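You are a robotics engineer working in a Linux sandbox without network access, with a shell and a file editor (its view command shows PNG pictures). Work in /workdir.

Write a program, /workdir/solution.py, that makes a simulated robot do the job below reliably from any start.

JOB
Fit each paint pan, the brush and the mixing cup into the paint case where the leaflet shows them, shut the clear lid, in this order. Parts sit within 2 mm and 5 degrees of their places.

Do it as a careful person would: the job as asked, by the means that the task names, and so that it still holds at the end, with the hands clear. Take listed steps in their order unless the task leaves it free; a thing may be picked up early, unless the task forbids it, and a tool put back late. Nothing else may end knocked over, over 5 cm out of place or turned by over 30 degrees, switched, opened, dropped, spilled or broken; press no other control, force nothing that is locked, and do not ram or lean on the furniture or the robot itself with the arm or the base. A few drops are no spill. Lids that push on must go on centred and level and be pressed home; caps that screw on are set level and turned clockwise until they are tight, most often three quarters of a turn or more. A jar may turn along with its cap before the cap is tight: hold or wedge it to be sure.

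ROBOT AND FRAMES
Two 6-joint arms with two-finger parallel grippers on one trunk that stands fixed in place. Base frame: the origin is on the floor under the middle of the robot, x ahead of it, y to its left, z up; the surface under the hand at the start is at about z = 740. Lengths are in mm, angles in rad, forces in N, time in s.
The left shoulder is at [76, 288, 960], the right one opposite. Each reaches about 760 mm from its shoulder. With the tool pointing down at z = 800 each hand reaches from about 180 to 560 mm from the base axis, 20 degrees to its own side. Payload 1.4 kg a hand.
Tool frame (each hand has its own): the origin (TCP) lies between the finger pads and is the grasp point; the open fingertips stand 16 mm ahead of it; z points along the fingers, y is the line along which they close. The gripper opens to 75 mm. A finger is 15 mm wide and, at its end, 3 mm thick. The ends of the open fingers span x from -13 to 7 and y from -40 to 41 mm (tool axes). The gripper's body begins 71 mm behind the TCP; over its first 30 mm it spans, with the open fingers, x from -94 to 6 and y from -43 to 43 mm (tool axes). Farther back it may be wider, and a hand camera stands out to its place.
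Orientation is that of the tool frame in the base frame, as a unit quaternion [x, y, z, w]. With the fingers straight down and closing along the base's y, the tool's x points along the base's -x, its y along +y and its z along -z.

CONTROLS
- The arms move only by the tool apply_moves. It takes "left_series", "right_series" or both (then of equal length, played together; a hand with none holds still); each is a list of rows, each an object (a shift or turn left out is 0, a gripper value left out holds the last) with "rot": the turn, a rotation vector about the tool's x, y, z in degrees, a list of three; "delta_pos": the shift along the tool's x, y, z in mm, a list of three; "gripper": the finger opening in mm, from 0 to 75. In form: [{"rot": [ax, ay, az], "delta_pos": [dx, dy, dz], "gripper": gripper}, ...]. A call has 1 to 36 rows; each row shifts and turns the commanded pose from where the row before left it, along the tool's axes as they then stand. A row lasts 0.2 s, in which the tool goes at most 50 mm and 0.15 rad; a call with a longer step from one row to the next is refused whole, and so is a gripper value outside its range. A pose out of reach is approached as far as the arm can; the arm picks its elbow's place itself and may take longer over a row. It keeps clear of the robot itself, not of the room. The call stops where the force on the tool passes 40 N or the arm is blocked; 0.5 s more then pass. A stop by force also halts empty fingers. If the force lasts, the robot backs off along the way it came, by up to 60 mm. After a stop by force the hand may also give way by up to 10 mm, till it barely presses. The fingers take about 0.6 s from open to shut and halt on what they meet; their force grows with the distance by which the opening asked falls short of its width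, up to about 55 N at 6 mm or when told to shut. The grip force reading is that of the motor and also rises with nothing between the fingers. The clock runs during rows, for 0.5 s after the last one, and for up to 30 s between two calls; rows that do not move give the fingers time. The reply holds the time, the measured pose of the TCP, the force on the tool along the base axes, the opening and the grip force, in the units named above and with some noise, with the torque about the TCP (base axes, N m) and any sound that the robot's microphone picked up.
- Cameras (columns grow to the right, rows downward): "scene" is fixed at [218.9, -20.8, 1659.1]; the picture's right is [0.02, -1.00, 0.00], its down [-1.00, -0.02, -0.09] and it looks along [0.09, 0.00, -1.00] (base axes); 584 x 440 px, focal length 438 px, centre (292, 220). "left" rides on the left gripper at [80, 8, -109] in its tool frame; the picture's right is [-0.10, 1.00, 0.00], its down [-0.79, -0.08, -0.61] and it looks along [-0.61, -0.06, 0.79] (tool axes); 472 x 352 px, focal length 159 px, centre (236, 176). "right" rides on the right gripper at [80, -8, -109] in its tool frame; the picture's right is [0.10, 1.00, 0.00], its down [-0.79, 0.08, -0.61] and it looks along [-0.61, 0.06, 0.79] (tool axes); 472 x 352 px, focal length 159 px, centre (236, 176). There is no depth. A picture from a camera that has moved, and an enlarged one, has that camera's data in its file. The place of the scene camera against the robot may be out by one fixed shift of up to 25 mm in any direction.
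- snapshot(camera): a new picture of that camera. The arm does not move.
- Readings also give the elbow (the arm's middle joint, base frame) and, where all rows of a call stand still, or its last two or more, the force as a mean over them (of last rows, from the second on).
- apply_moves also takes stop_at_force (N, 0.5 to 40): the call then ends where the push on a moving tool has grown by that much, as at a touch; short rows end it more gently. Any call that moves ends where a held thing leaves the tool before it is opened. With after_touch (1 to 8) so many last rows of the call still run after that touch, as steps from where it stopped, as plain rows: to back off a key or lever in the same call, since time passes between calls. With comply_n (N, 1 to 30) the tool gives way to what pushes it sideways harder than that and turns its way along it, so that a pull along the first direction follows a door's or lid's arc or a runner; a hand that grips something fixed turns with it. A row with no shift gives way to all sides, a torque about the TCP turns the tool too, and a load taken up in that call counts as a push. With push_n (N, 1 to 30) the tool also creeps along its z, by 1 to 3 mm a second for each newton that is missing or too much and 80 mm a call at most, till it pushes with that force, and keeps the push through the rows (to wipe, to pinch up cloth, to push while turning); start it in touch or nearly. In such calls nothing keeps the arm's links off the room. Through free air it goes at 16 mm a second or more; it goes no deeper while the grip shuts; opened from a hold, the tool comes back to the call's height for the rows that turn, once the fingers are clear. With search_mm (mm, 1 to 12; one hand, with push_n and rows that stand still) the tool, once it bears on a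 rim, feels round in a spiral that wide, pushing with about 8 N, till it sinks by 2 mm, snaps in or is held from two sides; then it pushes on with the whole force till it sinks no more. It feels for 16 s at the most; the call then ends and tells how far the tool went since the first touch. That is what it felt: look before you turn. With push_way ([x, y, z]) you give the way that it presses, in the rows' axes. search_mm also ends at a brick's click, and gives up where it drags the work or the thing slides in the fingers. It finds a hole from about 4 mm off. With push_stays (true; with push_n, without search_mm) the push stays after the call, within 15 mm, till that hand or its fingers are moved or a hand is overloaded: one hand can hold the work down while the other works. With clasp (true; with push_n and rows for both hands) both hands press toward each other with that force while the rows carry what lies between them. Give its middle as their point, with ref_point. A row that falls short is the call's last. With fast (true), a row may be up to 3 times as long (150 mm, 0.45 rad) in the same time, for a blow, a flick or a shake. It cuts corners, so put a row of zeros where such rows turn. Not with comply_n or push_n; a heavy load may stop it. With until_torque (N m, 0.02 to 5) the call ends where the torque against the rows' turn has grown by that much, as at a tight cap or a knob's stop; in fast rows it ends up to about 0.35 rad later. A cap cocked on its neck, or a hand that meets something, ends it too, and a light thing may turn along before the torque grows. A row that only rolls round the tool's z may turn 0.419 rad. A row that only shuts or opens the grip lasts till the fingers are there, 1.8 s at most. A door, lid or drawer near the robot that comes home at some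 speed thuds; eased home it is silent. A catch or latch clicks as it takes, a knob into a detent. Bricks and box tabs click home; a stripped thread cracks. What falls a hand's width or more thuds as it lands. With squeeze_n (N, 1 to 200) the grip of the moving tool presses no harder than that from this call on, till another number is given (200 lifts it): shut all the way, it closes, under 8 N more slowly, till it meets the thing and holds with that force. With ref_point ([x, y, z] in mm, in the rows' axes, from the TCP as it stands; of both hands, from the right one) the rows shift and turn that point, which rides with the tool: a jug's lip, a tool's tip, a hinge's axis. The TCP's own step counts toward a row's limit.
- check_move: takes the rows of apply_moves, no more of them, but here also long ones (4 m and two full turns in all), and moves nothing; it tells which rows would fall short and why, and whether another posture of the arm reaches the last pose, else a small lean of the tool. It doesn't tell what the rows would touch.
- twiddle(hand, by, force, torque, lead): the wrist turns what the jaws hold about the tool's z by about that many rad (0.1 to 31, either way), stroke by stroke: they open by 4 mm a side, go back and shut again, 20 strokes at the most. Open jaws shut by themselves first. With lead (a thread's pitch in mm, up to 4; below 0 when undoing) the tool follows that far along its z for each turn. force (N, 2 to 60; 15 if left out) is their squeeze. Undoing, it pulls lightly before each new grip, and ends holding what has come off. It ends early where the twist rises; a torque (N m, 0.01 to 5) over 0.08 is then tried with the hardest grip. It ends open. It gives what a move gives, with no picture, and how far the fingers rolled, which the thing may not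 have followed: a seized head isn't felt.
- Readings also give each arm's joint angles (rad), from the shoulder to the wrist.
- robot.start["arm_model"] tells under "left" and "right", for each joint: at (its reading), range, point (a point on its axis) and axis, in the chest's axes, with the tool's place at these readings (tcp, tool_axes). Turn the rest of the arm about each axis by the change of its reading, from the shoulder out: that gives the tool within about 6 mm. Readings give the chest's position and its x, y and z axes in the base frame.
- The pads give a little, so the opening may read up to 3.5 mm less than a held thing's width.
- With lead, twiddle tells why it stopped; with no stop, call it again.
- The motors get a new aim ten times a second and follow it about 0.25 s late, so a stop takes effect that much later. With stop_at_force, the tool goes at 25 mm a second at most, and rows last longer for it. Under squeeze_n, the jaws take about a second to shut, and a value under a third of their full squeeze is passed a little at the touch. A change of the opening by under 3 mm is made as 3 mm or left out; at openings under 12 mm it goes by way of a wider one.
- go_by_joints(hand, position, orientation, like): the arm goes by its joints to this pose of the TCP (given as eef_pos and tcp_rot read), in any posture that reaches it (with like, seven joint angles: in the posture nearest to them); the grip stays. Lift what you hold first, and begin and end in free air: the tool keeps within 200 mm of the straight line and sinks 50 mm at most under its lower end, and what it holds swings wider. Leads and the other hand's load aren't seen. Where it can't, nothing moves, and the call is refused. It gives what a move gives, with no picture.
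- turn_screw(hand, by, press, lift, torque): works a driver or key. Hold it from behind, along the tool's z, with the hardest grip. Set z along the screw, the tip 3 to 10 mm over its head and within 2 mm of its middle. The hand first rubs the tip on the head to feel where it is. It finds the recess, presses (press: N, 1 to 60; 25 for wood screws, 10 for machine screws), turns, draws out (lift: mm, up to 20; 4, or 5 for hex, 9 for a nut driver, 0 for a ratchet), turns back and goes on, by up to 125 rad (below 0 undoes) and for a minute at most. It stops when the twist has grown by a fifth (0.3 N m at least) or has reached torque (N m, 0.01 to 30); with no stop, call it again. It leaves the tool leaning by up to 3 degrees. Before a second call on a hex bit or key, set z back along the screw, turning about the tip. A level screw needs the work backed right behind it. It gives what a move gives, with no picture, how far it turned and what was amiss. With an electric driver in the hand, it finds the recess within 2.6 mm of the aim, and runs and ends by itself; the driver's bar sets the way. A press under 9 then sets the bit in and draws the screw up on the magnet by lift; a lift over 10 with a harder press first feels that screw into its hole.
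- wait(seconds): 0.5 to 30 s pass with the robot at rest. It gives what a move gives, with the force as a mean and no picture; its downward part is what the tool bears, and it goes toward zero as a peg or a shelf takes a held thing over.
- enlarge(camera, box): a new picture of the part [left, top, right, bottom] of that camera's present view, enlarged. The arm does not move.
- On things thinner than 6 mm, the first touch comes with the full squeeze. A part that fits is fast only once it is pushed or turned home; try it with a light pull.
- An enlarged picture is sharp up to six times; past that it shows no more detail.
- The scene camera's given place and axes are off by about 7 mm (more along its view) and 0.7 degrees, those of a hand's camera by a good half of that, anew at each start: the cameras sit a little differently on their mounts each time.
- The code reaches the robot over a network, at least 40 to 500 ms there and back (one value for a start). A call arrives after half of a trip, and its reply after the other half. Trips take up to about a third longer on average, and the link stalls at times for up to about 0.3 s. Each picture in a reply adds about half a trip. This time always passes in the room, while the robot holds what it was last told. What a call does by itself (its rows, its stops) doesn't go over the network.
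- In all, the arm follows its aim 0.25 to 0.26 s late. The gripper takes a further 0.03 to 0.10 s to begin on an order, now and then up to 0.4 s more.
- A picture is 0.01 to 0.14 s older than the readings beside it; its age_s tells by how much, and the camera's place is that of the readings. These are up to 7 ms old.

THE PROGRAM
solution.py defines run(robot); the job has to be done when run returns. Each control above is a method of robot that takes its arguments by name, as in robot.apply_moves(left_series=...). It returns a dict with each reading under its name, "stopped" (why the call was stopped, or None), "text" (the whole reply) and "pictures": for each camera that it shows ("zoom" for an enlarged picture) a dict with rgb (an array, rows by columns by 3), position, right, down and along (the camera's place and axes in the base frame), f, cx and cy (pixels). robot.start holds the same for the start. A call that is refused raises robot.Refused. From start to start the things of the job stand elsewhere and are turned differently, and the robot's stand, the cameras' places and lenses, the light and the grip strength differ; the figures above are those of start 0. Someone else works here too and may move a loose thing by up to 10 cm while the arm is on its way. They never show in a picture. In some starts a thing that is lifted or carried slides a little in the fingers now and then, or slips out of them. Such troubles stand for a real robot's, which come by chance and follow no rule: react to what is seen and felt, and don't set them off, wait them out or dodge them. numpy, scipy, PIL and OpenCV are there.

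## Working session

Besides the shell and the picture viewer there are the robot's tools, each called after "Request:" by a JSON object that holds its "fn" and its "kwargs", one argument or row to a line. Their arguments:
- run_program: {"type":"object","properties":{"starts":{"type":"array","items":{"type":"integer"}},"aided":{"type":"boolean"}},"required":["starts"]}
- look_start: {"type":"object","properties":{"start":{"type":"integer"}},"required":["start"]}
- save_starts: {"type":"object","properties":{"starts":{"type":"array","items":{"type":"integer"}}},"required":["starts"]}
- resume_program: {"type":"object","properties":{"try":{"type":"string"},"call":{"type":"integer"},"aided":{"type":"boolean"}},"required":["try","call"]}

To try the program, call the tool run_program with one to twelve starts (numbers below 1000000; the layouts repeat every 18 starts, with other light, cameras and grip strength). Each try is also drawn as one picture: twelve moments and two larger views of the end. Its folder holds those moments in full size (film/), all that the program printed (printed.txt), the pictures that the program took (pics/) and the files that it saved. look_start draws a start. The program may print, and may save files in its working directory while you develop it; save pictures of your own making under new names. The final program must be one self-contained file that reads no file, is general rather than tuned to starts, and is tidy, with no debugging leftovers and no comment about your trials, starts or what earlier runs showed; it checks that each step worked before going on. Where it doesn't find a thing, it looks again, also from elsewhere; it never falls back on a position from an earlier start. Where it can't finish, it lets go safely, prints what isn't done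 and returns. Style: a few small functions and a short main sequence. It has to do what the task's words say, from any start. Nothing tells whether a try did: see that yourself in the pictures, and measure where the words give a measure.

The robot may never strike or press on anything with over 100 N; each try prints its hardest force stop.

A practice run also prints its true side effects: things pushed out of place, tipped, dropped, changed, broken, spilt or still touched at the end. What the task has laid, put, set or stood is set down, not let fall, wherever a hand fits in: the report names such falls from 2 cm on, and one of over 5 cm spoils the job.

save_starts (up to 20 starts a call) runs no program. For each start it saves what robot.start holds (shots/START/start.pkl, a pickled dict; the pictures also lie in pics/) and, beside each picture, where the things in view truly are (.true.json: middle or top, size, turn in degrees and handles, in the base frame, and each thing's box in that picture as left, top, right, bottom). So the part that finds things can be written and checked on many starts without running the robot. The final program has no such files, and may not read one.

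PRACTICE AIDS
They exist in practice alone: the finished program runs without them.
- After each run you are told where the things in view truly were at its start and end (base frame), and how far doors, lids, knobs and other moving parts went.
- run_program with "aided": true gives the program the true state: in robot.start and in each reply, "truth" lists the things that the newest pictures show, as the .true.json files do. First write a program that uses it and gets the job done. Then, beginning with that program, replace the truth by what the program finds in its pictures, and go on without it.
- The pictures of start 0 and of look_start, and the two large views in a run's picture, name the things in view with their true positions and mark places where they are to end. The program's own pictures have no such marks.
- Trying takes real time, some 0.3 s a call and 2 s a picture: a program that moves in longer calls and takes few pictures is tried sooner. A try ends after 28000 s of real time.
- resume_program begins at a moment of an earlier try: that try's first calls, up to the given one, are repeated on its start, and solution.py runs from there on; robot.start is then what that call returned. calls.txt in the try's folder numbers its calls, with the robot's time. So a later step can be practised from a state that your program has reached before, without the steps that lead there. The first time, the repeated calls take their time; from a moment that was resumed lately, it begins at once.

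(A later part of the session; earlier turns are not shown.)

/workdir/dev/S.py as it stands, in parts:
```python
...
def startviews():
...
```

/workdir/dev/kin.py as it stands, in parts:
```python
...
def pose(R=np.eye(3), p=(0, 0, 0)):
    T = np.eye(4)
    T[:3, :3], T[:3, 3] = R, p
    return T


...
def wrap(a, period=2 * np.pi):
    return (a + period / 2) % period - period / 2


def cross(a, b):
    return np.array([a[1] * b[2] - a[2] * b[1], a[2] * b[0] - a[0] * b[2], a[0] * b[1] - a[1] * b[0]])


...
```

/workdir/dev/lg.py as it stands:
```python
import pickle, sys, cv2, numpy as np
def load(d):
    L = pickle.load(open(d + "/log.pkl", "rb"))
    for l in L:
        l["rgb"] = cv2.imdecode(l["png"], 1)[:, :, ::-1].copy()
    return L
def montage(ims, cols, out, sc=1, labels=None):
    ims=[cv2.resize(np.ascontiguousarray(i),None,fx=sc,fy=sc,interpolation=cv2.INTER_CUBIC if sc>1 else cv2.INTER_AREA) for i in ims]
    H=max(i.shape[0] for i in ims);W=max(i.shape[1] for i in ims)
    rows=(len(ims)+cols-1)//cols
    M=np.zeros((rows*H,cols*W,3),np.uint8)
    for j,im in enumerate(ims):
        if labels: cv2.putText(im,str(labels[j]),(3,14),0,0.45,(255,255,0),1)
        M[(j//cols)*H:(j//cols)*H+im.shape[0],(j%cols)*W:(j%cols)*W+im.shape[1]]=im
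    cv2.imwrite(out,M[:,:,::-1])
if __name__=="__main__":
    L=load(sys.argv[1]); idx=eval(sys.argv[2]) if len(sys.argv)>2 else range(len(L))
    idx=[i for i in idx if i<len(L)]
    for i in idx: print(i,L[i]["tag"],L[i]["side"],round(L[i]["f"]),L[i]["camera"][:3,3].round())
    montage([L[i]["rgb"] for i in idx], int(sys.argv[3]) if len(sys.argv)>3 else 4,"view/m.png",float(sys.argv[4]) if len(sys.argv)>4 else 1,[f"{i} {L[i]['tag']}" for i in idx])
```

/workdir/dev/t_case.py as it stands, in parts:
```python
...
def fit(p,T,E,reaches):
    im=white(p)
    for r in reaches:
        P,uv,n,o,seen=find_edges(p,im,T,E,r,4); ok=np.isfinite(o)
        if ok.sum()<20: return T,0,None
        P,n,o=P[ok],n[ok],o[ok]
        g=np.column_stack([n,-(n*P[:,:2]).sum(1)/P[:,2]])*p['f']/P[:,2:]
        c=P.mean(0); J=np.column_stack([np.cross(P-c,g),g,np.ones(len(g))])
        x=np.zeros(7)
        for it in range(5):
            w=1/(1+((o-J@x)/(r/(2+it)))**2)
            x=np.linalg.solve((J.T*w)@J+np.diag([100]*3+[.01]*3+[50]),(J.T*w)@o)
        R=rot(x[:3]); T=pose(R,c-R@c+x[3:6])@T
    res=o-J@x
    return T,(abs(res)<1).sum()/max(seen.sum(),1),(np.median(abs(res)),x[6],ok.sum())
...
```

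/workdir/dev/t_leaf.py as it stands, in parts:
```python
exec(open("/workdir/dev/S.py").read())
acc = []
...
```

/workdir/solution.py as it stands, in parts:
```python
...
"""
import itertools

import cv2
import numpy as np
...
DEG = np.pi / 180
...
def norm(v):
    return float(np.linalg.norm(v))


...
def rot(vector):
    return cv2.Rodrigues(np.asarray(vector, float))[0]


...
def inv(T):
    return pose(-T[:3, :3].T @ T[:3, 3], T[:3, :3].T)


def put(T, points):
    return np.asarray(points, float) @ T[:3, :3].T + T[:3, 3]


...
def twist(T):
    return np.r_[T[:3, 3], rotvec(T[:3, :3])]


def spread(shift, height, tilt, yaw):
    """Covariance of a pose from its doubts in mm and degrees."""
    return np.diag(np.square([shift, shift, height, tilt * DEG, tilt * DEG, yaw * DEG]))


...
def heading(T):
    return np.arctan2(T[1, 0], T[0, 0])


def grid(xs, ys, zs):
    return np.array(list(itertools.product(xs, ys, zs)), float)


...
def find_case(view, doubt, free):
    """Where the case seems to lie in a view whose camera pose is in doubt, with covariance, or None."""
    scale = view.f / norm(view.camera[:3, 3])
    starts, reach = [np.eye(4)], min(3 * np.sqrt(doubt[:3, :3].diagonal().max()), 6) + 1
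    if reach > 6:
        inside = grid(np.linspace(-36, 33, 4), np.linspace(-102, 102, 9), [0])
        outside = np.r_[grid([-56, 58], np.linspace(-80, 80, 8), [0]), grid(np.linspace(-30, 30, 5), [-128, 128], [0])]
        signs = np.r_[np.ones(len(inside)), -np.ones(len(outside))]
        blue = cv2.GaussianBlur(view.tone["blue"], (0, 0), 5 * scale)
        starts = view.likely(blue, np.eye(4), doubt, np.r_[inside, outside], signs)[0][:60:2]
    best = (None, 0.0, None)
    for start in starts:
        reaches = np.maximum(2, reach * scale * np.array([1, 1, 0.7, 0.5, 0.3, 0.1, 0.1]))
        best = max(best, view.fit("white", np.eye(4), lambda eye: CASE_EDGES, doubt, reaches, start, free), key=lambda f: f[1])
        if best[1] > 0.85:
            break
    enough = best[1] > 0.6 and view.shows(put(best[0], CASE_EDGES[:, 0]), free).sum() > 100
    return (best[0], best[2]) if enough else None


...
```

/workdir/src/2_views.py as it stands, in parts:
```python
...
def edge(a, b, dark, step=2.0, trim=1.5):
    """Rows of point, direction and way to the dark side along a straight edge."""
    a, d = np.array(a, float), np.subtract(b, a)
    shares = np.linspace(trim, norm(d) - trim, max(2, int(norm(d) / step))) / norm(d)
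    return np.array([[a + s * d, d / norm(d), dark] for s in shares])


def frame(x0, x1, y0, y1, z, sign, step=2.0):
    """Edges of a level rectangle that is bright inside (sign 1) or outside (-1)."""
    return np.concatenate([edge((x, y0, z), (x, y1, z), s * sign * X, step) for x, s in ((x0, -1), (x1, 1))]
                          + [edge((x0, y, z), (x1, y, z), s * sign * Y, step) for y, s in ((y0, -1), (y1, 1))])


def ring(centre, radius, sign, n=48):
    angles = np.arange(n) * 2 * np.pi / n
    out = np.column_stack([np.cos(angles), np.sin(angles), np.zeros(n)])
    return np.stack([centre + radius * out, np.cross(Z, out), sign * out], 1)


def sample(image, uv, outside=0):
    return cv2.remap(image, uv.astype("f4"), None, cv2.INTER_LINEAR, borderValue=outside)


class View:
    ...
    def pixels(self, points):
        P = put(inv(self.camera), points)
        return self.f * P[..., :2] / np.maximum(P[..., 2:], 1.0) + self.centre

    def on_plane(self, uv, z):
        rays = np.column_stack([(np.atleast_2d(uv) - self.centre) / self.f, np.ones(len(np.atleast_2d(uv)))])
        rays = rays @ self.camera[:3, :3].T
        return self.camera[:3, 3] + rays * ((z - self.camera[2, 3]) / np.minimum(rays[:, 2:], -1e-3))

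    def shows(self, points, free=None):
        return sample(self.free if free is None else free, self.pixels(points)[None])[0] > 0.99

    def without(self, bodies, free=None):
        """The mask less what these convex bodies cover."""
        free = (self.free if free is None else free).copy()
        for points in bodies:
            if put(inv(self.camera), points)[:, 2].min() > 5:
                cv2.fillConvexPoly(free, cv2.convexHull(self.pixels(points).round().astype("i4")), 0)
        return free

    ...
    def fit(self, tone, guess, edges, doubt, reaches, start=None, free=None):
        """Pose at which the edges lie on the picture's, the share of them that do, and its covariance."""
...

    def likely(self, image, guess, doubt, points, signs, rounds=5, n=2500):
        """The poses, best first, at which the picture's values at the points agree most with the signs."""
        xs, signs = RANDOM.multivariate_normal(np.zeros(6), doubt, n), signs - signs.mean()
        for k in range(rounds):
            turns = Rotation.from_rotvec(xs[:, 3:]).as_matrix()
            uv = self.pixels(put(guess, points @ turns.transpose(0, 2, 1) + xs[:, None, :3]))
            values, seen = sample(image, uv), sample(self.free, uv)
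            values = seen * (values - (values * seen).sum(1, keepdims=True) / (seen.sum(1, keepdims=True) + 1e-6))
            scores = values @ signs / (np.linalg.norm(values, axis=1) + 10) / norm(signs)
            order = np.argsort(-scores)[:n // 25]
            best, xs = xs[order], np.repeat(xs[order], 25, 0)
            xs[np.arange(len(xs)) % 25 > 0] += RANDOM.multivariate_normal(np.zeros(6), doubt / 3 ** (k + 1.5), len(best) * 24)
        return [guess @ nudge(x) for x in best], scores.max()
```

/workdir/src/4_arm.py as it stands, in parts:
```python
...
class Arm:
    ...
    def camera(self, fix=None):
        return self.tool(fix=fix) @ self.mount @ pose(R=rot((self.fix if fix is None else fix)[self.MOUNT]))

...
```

View /workdir/view/m.png

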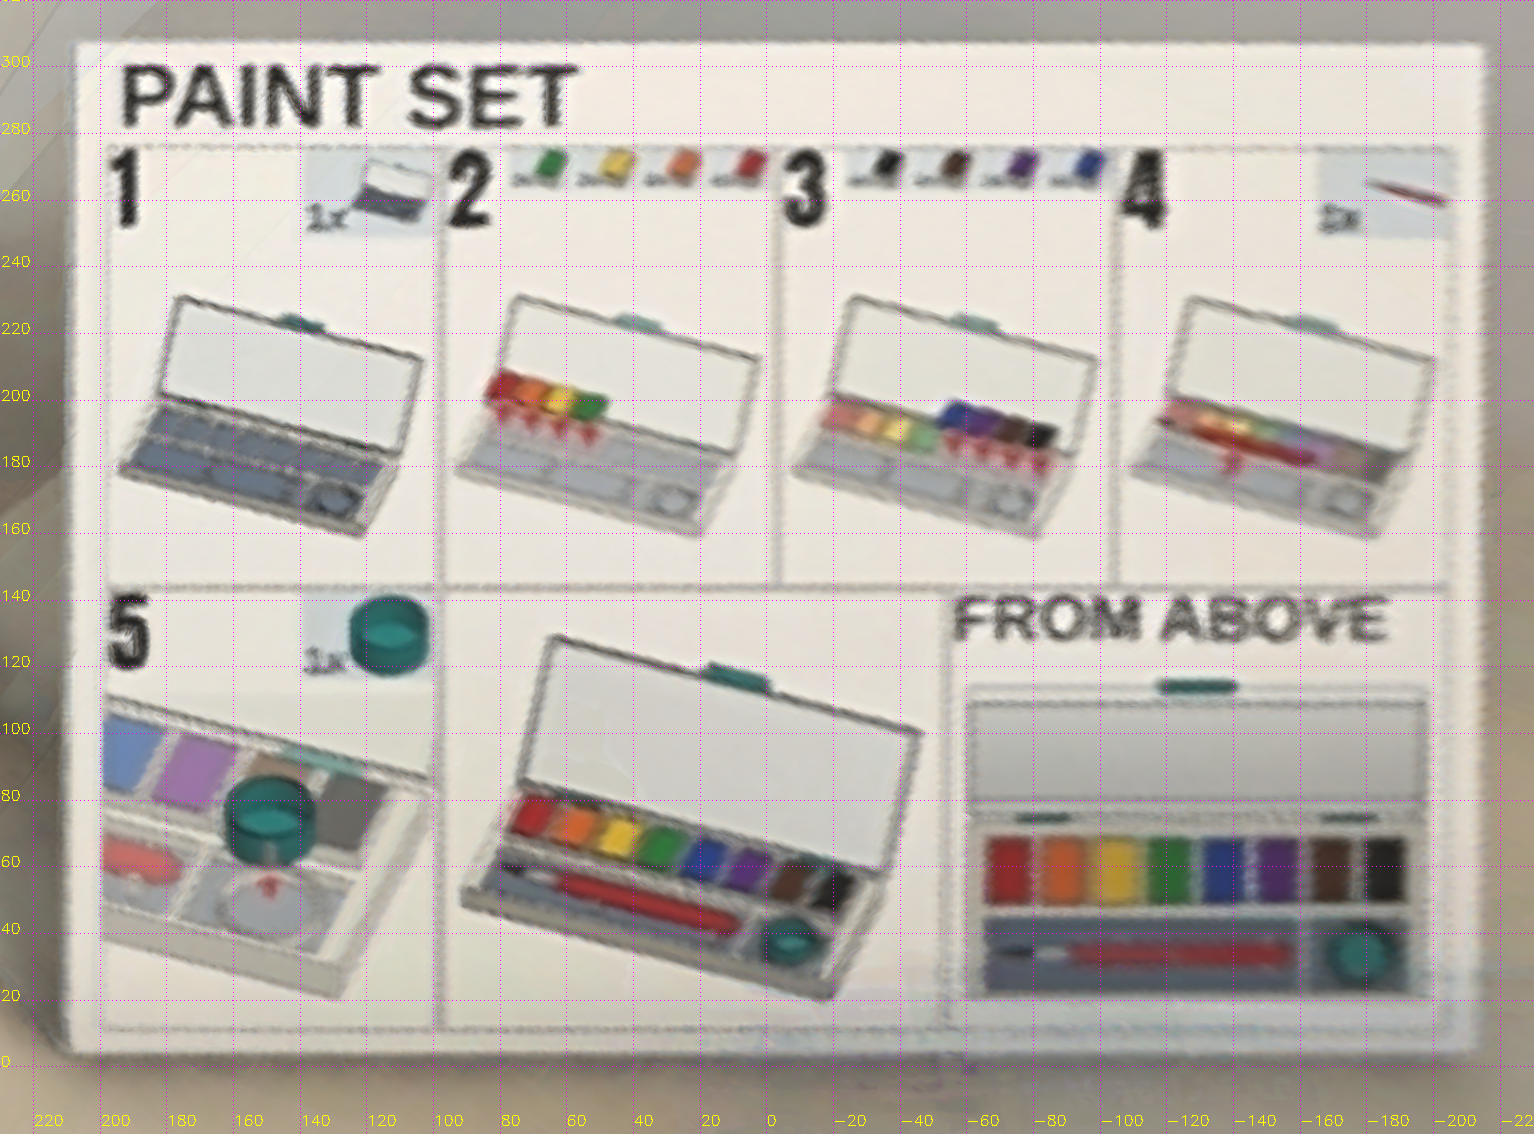

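```bash
cd /workdir; cat > src/3_things.py <<'EOF'


# ---------------------------------------------------------------- the paint set (mm)

TABLE, FLOOR = -16.0, -6.5
POCKETS = [pose([20.0, 98.0 - 28 * i, FLOOR], rot(Z * np.pi / 2)) for i in range(8)]
CUP_SEAT, BRUSH_SEAT = pose([-23.0, -86.0, FLOOR]), pose([-23.0, 27.2, 2.0], rot(-Z * np.pi / 2))
HOLLOWS = [(1.5, 38.5, P[1, 3] - 12.5, P[1, 3] + 12.5) for P in POCKETS] + [(-43, -4, -54, 110.5), (-43, -4, -110.5, -58)]
CASE_EDGES = np.concatenate([frame(*hollow, 0, -1, 2.5) for hollow in HOLLOWS] + [frame(-46, 46, -120, 120, 0, 1, 4)])
LID_OPEN, LID_UPRIGHT = 130 * DEG, 90 * DEG
LABEL_EDGES = frame(-88, -58, 40, 110, 12.5, -1)
COLOURS = {"red": (1.29, 0.42, 0.41), "orange": (1.5, 0.81, 0.38), "yellow": (1.58, 1.34, 0.38),
           "green": (0.43, 0.99, 0.54), "blue": (0.42, 0.61, 1.22), "purple": (0.76, 0.47, 0.99),
           "brown": (0.7, 0.5, 0.39), "black": (0.39, 0.38, 0.39), "cup": (0.28, 0.72, 0.72), "bare": (1.0, 0.97, 0.92)}
PAINTS = list(COLOURS)[:8]

SHEET = pose(R=rot(-Y * 60 * DEG))
SWATCHES = grid([55], -70 - 16.1 * np.arange(8), [0])
PRINTED = [(55, -70, 55, -183), (36, -68, 36, -185), (24, -68, 24, -185), (71, 73, 48, -17), (54, 80, 33, -5),
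           (186, 180, 175, 120), (177, 187, 165, 130), (197, 82, 194, 55), (191, -54, 185, -80), (191, -120, 177, -183),
           (126, 121, 126, 111), (69, 160, 69, 130), (92, 195, 82, 165), (287, 195, 287, 60)]
BLANK = [(148, 195, 148, -195), (238, 195, 238, -195), (292, 40, 292, -195), (18, 195, 12, 150), (20, 100, 12, 20),
         (100, 90, 130, 85), (124, -5, 112, -42), (45, -44, 15, -36), (212, 165, 200, 120), (212, -135, 200, -185),
         (125, 178, 112, 145), (130, 50, 128, 10)]


def lid_pose(angle):
    return pose([48, 0, 0], rot(Y * angle))


def pan_edges(eye, sunk=0.0):
    """The paint's outline: its foot on the sides that face the eye, its top on the others."""
    edges = frame(-10.5, 10.5, -16.5, 16.5, 14.0, -1, 1.0)
    edges[(edges[:, 2] * (eye[:3] - edges[:, 0])).sum(1) > 0, 0, 2] = 14.7
    return edges


def cup_edges(eye, sunk=0.0):
    edges = ring(np.zeros(3), 16, -1, 72)
    edges[:, 0, 2] = np.where(edges[:, 2] @ eye[:3] < -16, 0.4 + sunk, 15.6)
    return edges


def brush_edges(eye, sunk=0.0):
    """The outline of the red handle."""
    toward = eye[:3] * [0, 1, 1] / norm(eye[1:3])
    side, rows = cross(X, toward), []
    for x in np.arange(-37.0, 78, 2):
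        radius = np.interp(x, [-39, -25, 73, 79], [4.5, 6, 6, 4])
        rows += [[x * X + s * radius * side, X, s * side] for s in (-1, 1)]
    for a in np.linspace(-0.8, 0.8, 9):
        rows.append([-39 * X + 4.5 * (toward * np.cos(a) + side * np.sin(a)), side, -X])
        rows.append([79 * X + 4 * (toward * np.cos(a) * np.sign(79 - eye[0]) + side * np.sin(a)), side, X])
    return np.array(rows)


class Kind(NamedTuple):
    """What is known of a kind of part, in its own frame."""
    low: tuple
    high: tuple
    edges: Callable
    tone: str
    patch: np.ndarray
    loose: tuple
    grips: tuple
    tip: tuple
    turns: int
    squeeze: float

    def corners(self, T, margin=0.0):
        return put(T, grid(*zip(np.subtract(self.low, margin), np.add(self.high, margin))))


PAN = Kind((-12, -18, 0), (12, 18, 15), pan_edges, "white", grid([-6, 0, 6], [-10, 0, 10], [15]),
           (1, 1, 1), ((0, 36), (90, 24)), (0, 0, 6), 2, 20)
CUP = Kind((-16, -16, 0), (16, 16, 16), cup_edges, "teal", grid([-6, 0, 6], [-6, 0, 6], [12]),
           (1, 1, 1e-3), ((0, 32),), (0, 0, 6), 12, 10)
BRUSH = Kind((-79, -6, -6), (79, 6, 6), brush_edges, "red", grid(np.linspace(-30, 70, 9), [0], [0]),
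             (1e-3, 1, 1), ((0, 12), (180, 12)), (20, 0, -3), 1, 20)


def kind_of(name):
    return {"cup": CUP, "brush": BRUSH}.get(name, PAN)


def lying(kind, xy, yaw):
    return pose([*xy[:2], TABLE - kind.low[2]], rot(Z * yaw))


def colour_costs(colour):
    """How unlike each known colour this one is, whatever the shade it lies in."""
    miss = np.log(np.asarray(colour) + 0.15) - np.log(np.array(list(COLOURS.values())) + 0.15)
    return np.linalg.norm(miss - 0.6 * miss.mean(1, keepdims=True), axis=1)


def colour_name(view, kind, T, free):
    points = put(T, kind.patch)
    around = sample(view.rgb, view.pixels(ring(T[:3, 3], 40, 1)[:, 0])[None])[0].mean(1)
    if not view.shows(points, free).any():
        return None
    colour = np.median(sample(view.rgb, view.pixels(points[view.shows(points, free)])[None])[0], 0)
    return list(COLOURS)[np.argmin(colour_costs(colour / max(np.percentile(around, 70), 60)))]


def refine(view, kind, guess, doubt, reach, free=None, sunk=0.0):
    """The part's pose by its edges, starting within reach mm of them, with its colour's name and the share that fit."""
    scale, loose = view.f / norm(view.camera[:3, 3] - guess[:3, 3]), np.r_[1, 1, 1, kind.loose]
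    reaches = np.maximum(2, reach * scale * np.array([1, 1, 0.6, 0.35, 0.2, 0.1, 0.1]))
    T, share, _ = view.fit(kind.tone, guess, lambda eye: kind.edges(eye, sunk), doubt * np.outer(loose, loose), reaches, free=free)
    colour = colour_name(view, kind, T, free)
    return T, ("brush" if kind is BRUSH and colour == "red" else colour), share


def blobs(view, free, kind):
    """Poses at which patches of about the right size and tone lie on the table, the best fitting first."""
    levels, height, least, most = {
        PAN.tone: (-np.arange(30, 150, 10), -1.5, (17, 28), (25, 38)),
        CUP.tone: ((45, 70, 95), -8, (26, 28), (40, 70)),
        BRUSH.tone: ((60, 90, 120), -10, (8, 105), (26, 140))}[kind.tone]
    tone, found = view.tone[kind.tone] * np.sign(levels[0]), []
    for level in levels:
        for outline in cv2.findContours(((tone > level) * (free > 0)).astype("u1"), cv2.RETR_LIST, cv2.CHAIN_APPROX_NONE)[0]:
            if len(outline) >= 16:
                xy = view.on_plane(outline[:, 0], height)[:, :2].astype("f4")
                centre, size, turn = cv2.minAreaRect(xy)
                size = np.add(size, 0.7 * norm(view.camera[:3, 3] - [*centre, 0]) / view.f)
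                if (least < np.sort(size)).all() and (np.sort(size) < most).all() and cv2.contourArea(xy) > 0.55 * size.prod():
                    yaw = turn * DEG + np.pi / 2 * ((size[0] > size[1]) != (kind is BRUSH))
                    found.append((norm(np.sort(size) - np.add(least, most) / 2), lying(kind, centre, yaw)))
    poses = []
    for _, T in sorted(found, key=lambda f: f[0]):
        if all(norm(T[:3, 3] - other[:3, 3]) > 12 for other in poses):
            poses.append(T)
    return poses


def bristles_first(view, T):
    """The brush's pose from that of its handle's middle: the dark end of the two is the bristles'."""
    options = [T @ pose(R=rot(Z * turn)) @ pose([-20, 0, 0]) for turn in (0, np.pi)]
    light = [sample(view.tone["white"], view.pixels(put(P, grid([-70, -66, -62], [0], [0])))[None], 100).mean() for P in options]
    return options[np.argmin(light)]


def spot(view, free):
    """The parts that the view shows lying on the table: name -> (pose, pixels to a mm)."""
    found = {}
    for kind in (PAN, CUP, BRUSH):
        for T in blobs(view, free, kind):
            T = bristles_first(view, T) if kind is BRUSH else T
            T, name, share = refine(view, kind, T, spread(3, 1, 0.5, 5), 4, free)
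            sharpness = view.f / norm(view.camera[:3, 3] - T[:3, 3])
            if name not in (None, "bare") and kind_of(name) is kind and share > max(0.75, found.get(name, (0, 0, 0))[2]):
                found[name] = (lying(kind, T[:3, 3], heading(T)), sharpness, share)
    return {name: entry[:2] for name, entry in found.items()}


def find_case(view, doubt, free):
    """Where the case seems to lie in a view whose camera pose is in doubt, with covariance, or None."""
    scale = view.f / norm(view.camera[:3, 3])
    starts, reach = [np.eye(4)], min(3 * np.sqrt(doubt[:3, :3].diagonal().max()), 6) + 1
    if reach > 6:
        inside = grid(np.linspace(-36, 33, 4), np.linspace(-102, 102, 9), [0])
        outside = np.r_[grid([-56, 58], np.linspace(-80, 80, 8), [0]), grid(np.linspace(-30, 30, 5), [-128, 128], [0])]
        signs = np.r_[np.ones(len(inside)), -np.ones(len(outside))]
        blue = cv2.GaussianBlur(view.tone["blue"], (0, 0), 5 * scale)
        starts = view.likely(blue, np.eye(4), doubt, np.r_[inside, outside], signs)[0][:60:2]
    best = (None, 0.0, None)
    for start in starts:
        reaches = np.maximum(2, reach * scale * np.array([1, 1, 0.7, 0.5, 0.3, 0.1, 0.1]))
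        best = max(best, view.fit("white", np.eye(4), lambda eye: CASE_EDGES, doubt, reaches, start, free), key=lambda f: f[1])
        if best[1] > 0.85:
            break
    enough = best[1] > 0.6 and view.shows(put(best[0], CASE_EDGES[:, 0]), free).sum() > 100
    return (best[0], best[2]) if enough else None


def find_leaflet(view):
    """The pose of the leaflet's foot, by where its print is dark and where blank, and how well that agrees."""
    dark, blank = (np.concatenate([edge((*s[:2], 0), (*s[2:], 0), Z, 8, 0)[:, 0] for s in strokes]) for strokes in (PRINTED, BLANK))
    points, signs = put(SHEET, np.r_[dark, blank]), np.r_[-np.ones(len(dark)), np.ones(len(blank))]
    T = pose([150, 0, TABLE])
    scale = view.f / norm(view.camera[:3, 3] - [200, 0, 80])
    for blur, doubt, n in ((5, spread(70, 2, 0.3, 8), 15000), (2, spread(3, 2, 0.4, 1), 1000)):
        poses, score = view.likely(cv2.GaussianBlur(view.tone["white"], (0, 0), blur * scale), T, doubt, points, signs, n=n)
        T = poses[0]
    return T, score


def read_leaflet(view, T):
    """The colours in the leaflet's view from above, left to right, or None if they don't show plainly."""
    places = put(T @ SHEET, SWATCHES[:, None] + grid([-5, 0, 5], [-2, 0, 2], [0]))
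    paper = put(T @ SHEET, grid([90, 98, 146], np.linspace(-70, -185, 6), [0]))
    if not view.shows(places.reshape(-1, 3)).all():
        return None
    light = np.median(sample(view.rgb, view.pixels(paper)[None]))
    costs = np.array([colour_costs(colour / light)[:8] for colour in np.median(sample(view.rgb, view.pixels(places)), 1) * 1.5])
    order = linear_sum_assignment(costs)[1]
    return [PAINTS[i] for i in order] if (order == costs.argmin(1)).all() else None
EOF
python - <<'EOF'
s=open("/workdir/src/1_geometry.py").read()
s=s.replace("import itertools\n","import itertools\nfrom typing import Callable, NamedTuple\n")
open("/workdir/src/1_geometry.py","w").write(s)
EOF
cat > dev/t_spot.py <<'EOF'
exec(open("/workdir/dev/S.py").read())
import time
seen = {}
for s, cam, v, o, P in startviews():
    t = time.time(); T, score = find_leaflet(v); order = read_leaflet(v, T); t1 = time.time() - t
    if cam == "scene": LF = T
    err = twist(inv(P["leaflet"] @ pose(R=rot(Z * np.pi / 2)) @ pose([-99.5, 0, 0])) @ T) * [1, 1, 1, 57, 57, 57] if "leaflet" in P else T[:3, 3]
    bodies = [put(LF @ SHEET, grid([0, 305], [-212, 212], [0])), grid([-61, 61], [-133, 133], [-16, -10]), grid([-139, -111], [-64, 24], [-16, 3]), put(lid_pose(LID_OPEN), LABEL_EDGES[:, 0])]
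    free = v.without(bodies)
    t = time.time(); F = spot(v, free); t2 = time.time() - t
    msg = []
    for n, (T, sh) in F.items():
        d = twist(inv(P[n]) @ T); k = kind_of(n); a = wrap(d[5], 2 * np.pi / k.turns) / DEG * (k is not CUP)
        if norm(d[:2]) > 5 or abs(a) > 5: msg.append(f"{n} {d[:2].round()} {a:.0f}")
        seen.setdefault(s, set()).add(n)
    miss = [n for n in P if n not in F and n not in ("case", "leaflet") and v.shows(kind_of(n).corners(P[n]), free).all()]
    print(s, cam, f"leaf {score:.2f}", err.round(), "ok" if order == PAINTS else order, f"{t1:.1f} {t2:.1f}", len(F), "BAD" * bool(msg), msg, "miss", miss)
print({s: set(PAINTS + ["cup", "brush"]) - v for s, v in seen.items()})
EOF
python dev/t_spot.py
```

```text
0 scene leaf 0.76 [12. 29. -5. -1. -2. -1.] ok 1.8 0.1 7 BAD ['black [28. -4.] -0', 'green [26. 15.] 0', 'yellow [23. 13.] -1', 'purple [ 13. -24.] -1', 'brown [28. -0.] -3', 'red [-20.  20.] 1', 'brush [ 42. -27.] -180'] miss ['blue', 'cup']
0 left leaf 0.44 [  29. -185.    3.   -1.   -1.  -21.] None 1.5 0.1 6  [] miss ['cup']
0 right leaf 0.51 [-177.  162.   -4.    0.    1.    6.] None 1.7 0.1 6  [] miss ['orange', 'cup']
1 scene leaf 0.88 [ 13. -15.  -3.  -0.   0.   1.] ok 1.6 0.1 9  [] miss []
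1 left leaf 0.34 [ 32.  -3. -10.  -1.   0.  -3.] None 1.4 0.1 8  [] miss ['cup']
1 right leaf 0.52 [-233.   73.    1.   -2.    1.  -15.] None 1.7 0.1 8  [] miss ['orange', 'cup']
2 scene leaf 0.93 [ 3. -4.  4.  1.  1.  1.] ok 1.6 0.1 7  [] miss ['yellow', 'purple', 'cup']
2 left leaf 0.49 [  94. -246.    8.    0.    1.   11.] None 1.5 0.1 8  [] miss ['yellow', 'cup']
2 right leaf 0.30 [   1. -172.   -6.   -1.    0.    9.] None 1.6 0.1 6  [] miss ['orange', 'yellow', 'cup']
3 scene leaf 0.92 [153.  81. -18.] ok 1.5 0.1 7  [] miss ['purple', 'brush', 'cup']
3 left leaf 0.41 [108.  45. -25.] None 1.6 0.1 6  [] miss ['cup']
3 right leaf 0.47 [-113.  163.   -5.] None 1.5 0.1 7  [] miss ['brush', 'cup']
4 scene leaf 0.93 [ 13. -15.  -1.   0.   1.  -1.] ok 1.6 0.1 6  [] miss ['red', 'yellow', 'purple', 'cup']
4 left leaf 0.50 [-128. -124.    5.    1.    0.   -5.] None 1.8 0.1 7  [] miss ['yellow', 'cup']
4 right leaf 0.32 [  33. -161.    6.   -1.   -0.   28.] None 1.6 0.1 5 BAD ['purple [ 2. 10.] -1', 'red [-8. 14.] -2', 'brown [-6. -7.] 3', 'yellow [-12.  12.] -3', 'blue [ -1. -19.] -3'] miss ['orange', 'black', 'cup']
5 scene leaf 0.92 [181. -10. -17.] ok 1.5 0.2 8  [] miss ['yellow', 'cup']
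5 left leaf 0.52 [ 255. -391.   -4.] None 1.6 0.1 5  [] miss ['yellow', 'green', 'cup']
5 right leaf 0.35 [ 168. -156.  -12.] None 1.6 0.1 8 BAD ['blue [-1.  1.] -6'] miss ['green']
6 scene leaf 0.90 [14. -9. -4.  0. -0. -1.] None 1.6 0.1 9  [] miss ['cup']
6 left leaf 0.49 [ 124. -393.    1.   -2.    1.   11.] None 1.5 0.1 7  [] miss ['cup']
6 right leaf 0.81 [35. 27. -5. -1. -1.  2.] None 1.7 0.1 3  [] miss ['yellow', 'cup']
7 scene leaf 0.83 [162.  85. -24.] ok 1.6 0.1 7  [] miss ['yellow', 'purple', 'cup']
7 left leaf 0.47 [ 166. -299.  -21.] None 1.6 0.1 7  [] miss []
7 right leaf 0.73 [170. 116. -25.] None 1.7 0.0 2  [] miss []
8 scene leaf 0.53 [151. 230.  -0.   2.   0.  28.] None 1.5 0.1 7 BAD ['brown [342. 292.] -80'] miss ['green', 'purple', 'cup']
8 left leaf 0.49 [-1.  4.  7. -0. -2. -0.] None 1.6 0.1 6  [] miss []
8 right leaf 0.49 [-181.   92.    4.   -1.   -1.    4.] None 1.8 0.1 6  [] miss ['cup']
9 scene leaf 0.85 [11. -3. -7. -1. -1. -2.] None 1.7 0.1 7 BAD ['brush [41. -1.] -180'] miss ['purple', 'black']
9 left leaf 0.52 [  23. -193.    5.    1.   -0.   30.] None 1.8 0.1 7 BAD ['brush [41.  0.] -179'] miss []
9 right leaf 0.52 [  5. 279.  -4.  -1.   0. -19.] None 1.7 0.1 8 BAD ['green [ 2. -5.] -2'] miss []
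10 scene leaf 0.92 [  8. -10.   0.   0.   2.  -1.] None 1.5 0.1 8 BAD ['yellow [-0. -4.] 7'] miss ['purple', 'cup']
10 left leaf 0.39 [-31. -66.   1.  -2.   1.  30.] None 1.5 0.1 9  [] miss ['cup']
10 right leaf 0.33 [  15. -163.   -7.    0.   -1.   16.] None 1.6 0.1 7  [] miss ['orange', 'brush', 'cup']
11 scene leaf 0.90 [ 19. -14.  -2.  -0.  -0.  -1.] None 1.6 0.1 9  [] miss []
11 left leaf 0.35 [-90. -72.   8.  -0.   1.  16.] None 1.6 0.1 7  [] miss ['cup']
11 right leaf 0.47 [-184.  263.    0.   -1.   -1.   17.] None 1.6 0.1 7  [] miss ['purple', 'cup']
12 scene leaf 0.89 [ 18. -17.  -7.  -0.   0.  -0.] None 1.6 0.1 9  [] miss ['cup']
12 left leaf 0.49 [ 142. -420.   -1.    1.    0.   13.] None 1.6 0.1 7  [] miss ['brown', 'cup']
12 right leaf 0.31 [  15. -155.   -5.    1.    1.    5.] None 1.6 0.1 9 BAD ['red [-3.  2.] -8'] miss []
13 scene leaf 0.88 [182.  -1. -27.] ok 1.6 0.1 6 BAD ['brush [41.  0.] 180'] miss ['yellow', 'green', 'cup']
13 left leaf 0.46 [ 183. -187.  -25.] None 1.6 0.1 7  [] miss ['cup']
13 right leaf 0.35 [ 163. -156.   -8.] None 1.6 0.1 5 BAD ['brush [39.  1.] 180'] miss ['purple', 'cup']
14 scene leaf 0.75 [ 9. -6. -9. -2. -0. -0.] None 1.5 0.1 5 BAD ['brush [42.  0.] -180'] miss ['orange', 'yellow', 'brown', 'black', 'cup']
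14 left leaf 0.58 [ 17. -15.  -6.   0.  -1.   2.] ok 1.6 0.1 6  [] miss ['cup']
14 right leaf 0.50 [-153.  233.    1.   -1.   -1.   10.] None 1.6 0.1 7  [] miss ['cup']
15 scene leaf 0.82 [11. -0. -2. -1. -1. -1.] ok 1.6 0.1 7  [] miss ['red', 'green', 'cup']
15 left leaf 0.45 [-109.  -95.   -4.    1.   -0.   -4.] None 1.5 0.1 7  [] miss ['cup']
15 right leaf 0.50 [ -3. 262.  -3.   0.   1. -28.] None 1.6 0.1 7  [] miss ['cup']
16 scene leaf 0.91 [178. -31. -14.] ok 1.6 0.1 8  [] miss ['red', 'cup']
16 left leaf 0.49 [ 192. -330.  -20.] None 1.7 0.1 9  [] miss ['cup']
16 right leaf 0.36 [-52. -72. -16.] None 1.6 0.1 9  [] miss []
17 scene leaf 0.91 [115.  86. -16.] None 1.8 0.1 7  [] miss ['red', 'yellow', 'cup']
17 left leaf 0.32 [124.  93. -24.] None 1.5 0.1 6  [] miss ['red', 'yellow']
17 right leaf 0.80 [132. 123. -21.] None 1.8 0.0 2  [] miss ['yellow', 'green', 'brown']
{0: {'orange', 'cup'}, 1: {'cup'}, 2: {'yellow', 'cup'}, 3: {'cup'}, 4: {'cup'}, 5: {'cup'}, 6: {'cup'}, 7: {'cup'}, 8: {'green', 'cup'}, 9: {'cup'}, 10: {'cup'}, 11: {'cup'}, 12: {'cup'}, 13: {'orange', 'cup'}, 14: {'cup'}, 15: {'cup'}, 16: {'cup'}, 17: {'red', 'yellow', 'cup'}}
```

```bash
cd /workdir; python - <<'EOF'
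s=open("src/3_things.py").read()
s=s.replace('''    edges = ring(np.zeros(3), 16, -1, 72)
    edges[:, 0, 2] = np.where(edges[:, 2] @ eye[:3] < -16, 0.4 + sunk, 15.6)''','''    edges = ring(np.zeros(3), 16, 1, 72)
    edges[:, 0, 2] = np.where(edges[:, 2] @ eye[:3] > 16, 0.4 + sunk, 15.6)''')
s=s.replace('''"cup": (0.28, 0.72, 0.72), "bare": (1.0, 0.97, 0.92)}''','''"cup": (0.28, 0.72, 0.72),
           "table": (1.0, 0.95, 0.85), "case": (0.52, 0.6, 0.72)}''')
s=s.replace('''    options = [T @ pose(R=rot(Z * turn)) @ pose([-20, 0, 0]) for turn in (0, np.pi)]
    light = [sample(view.tone["white"], view.pixels(put(P, grid([-70, -66, -62], [0], [0])))[None], 100).mean() for P in options]
    return options[np.argmin(light)]
''','''    options = [T @ pose(R=rot(Z * turn)) @ pose([-20, 0, 0]) for turn in (0, np.pi)]
    across = grid([-68, -65, -62], np.arange(-12, 13), [0])
    light = [sample(view.tone["white"], view.pixels(put(P, across))[None]).reshape(3, -1).mean(0) + 20 for P in options]
    return options[np.argmin([row[7:-7].min() / min(row[:3].mean(), row[-3:].mean()) for row in light])]
''')
s=s.replace('''name not in (None, "bare")''','''name in PARTS''')
s=s.replace('''PAINTS = list(COLOURS)[:8]
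''','''PAINTS = list(COLOURS)[:8]
PARTS = PAINTS + ["brush", "cup"]
''')
s=s.replace("signs)[0][:60:2]","signs, free)[0][:60:2]").replace("doubt, points, signs, n=n)","doubt, points, signs, view.free, n)")
open("src/3_things.py","w").write(s)
s=open("src/2_views.py").read()
s=s.replace("def likely(self, image, guess, doubt, points, signs, rounds=5, n=2500):","def likely(self, image, guess, doubt, points, signs, free, n=2500):").replace("range(rounds)","range(5)").replace("sample(image, uv), sample(self.free, uv)","sample(image, uv), sample(free, uv)")
open("src/2_views.py","w").write(s)
EOF
python dev/t_spot.py | sed 's/leaf.*\] \(ok\|None\)//' | grep -v "\[\] miss \[\]"
```

```text
0 scene  1.8 0.1 7 BAD ['black [28. -4.] -0', 'green [26. 15.] 0', 'yellow [23. 13.] -1', 'purple [ 13. -24.] -1', 'brown [28. -0.] -3', 'red [-20.  20.] 1', 'brush [  3. -27.] 0'] miss ['blue', 'cup']
0 right  1.5 0.1 7  [] miss ['orange']
1 right  1.8 0.1 8  [] miss ['orange', 'cup']
2 scene  1.7 0.1 8  [] miss ['yellow', 'purple']
2 left  1.6 0.1 8  [] miss ['yellow', 'cup']
2 right  1.9 0.1 7  [] miss ['orange', 'yellow']
3 scene  1.7 0.1 8  [] miss ['purple', 'brush']
3 left  1.6 0.1 6 BAD ['brush [39. -0.] 180'] miss ['cup']
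3 right  1.5 0.1 8  [] miss ['brush']
4 scene  1.8 0.1 7  [] miss ['red', 'yellow', 'purple']
4 left  2.0 0.1 7  [] miss ['yellow', 'cup']
4 right  1.7 0.1 5 BAD ['purple [ 2. 10.] -1', 'red [-8. 14.] -2', 'brown [-6. -7.] 3', 'yellow [-12.  12.] -3', 'blue [ -1. -19.] -3'] miss ['orange', 'black', 'cup']
5 scene  1.7 0.2 9  [] miss ['yellow']
5 left  1.5 0.1 5  [] miss ['yellow', 'green', 'cup']
5 right  1.4 0.1 8 BAD ['blue [-1.  1.] -6'] miss ['green']
6 scene  1.7 0.2 9  [] miss ['cup']
6 right  1.6 0.0 3  [] miss ['yellow', 'cup']
7 scene  1.6 0.1 8  [] miss ['yellow', 'purple']
8 scene  1.8 0.1 7  [] miss ['green', 'purple', 'brown']
8 left  1.7 0.1 7 BAD ['cup [ 361. -411.] -0'] miss []
9 scene  1.7 0.1 7  [] miss ['purple', 'black']
9 right  1.6 0.1 8 BAD ['green [ 2. -5.] -2'] miss []
10 scene  1.7 0.1 9 BAD ['yellow [-0. -4.] 7'] miss ['purple']
10 right  1.7 0.1 7  [] miss ['orange', 'brush', 'cup']
11 right  1.5 0.1 7  [] miss ['purple', 'cup']
12 left  1.8 0.1 7  [] miss ['brown', 'cup']
12 right  1.6 0.1 9 BAD ['red [-3.  2.] -8'] miss []
13 scene  1.7 0.1 6  [] miss ['yellow', 'green', 'cup']
13 right  1.7 0.1 6  [] miss ['purple']
14 scene  1.5 0.1 5  [] miss ['orange', 'yellow', 'brown', 'black', 'cup']
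14 right  1.6 0.1 7  [] miss ['cup']
15 scene  1.7 0.1 8  [] miss ['red', 'green']
15 right  1.6 0.1 7  [] miss ['cup']
16 scene  1.6 0.1 9  [] miss ['red']
16 left  1.8 0.1 9  [] miss ['cup']
17 scene  1.6 0.1 8  [] miss ['red', 'yellow']
17 left  1.7 0.1 6  [] miss ['red', 'yellow']
17 right  1.6 0.0 2  [] miss ['yellow', 'green', 'brown']
{0: {'orange'}, 1: set(), 2: {'yellow'}, 3: set(), 4: set(), 5: set(), 6: set(), 7: set(), 8: {'green'}, 9: set(), 10: set(), 11: set(), 12: set(), 13: {'orange'}, 14: set(), 15: set(), 16: set(), 17: {'yellow', 'red'}}
```

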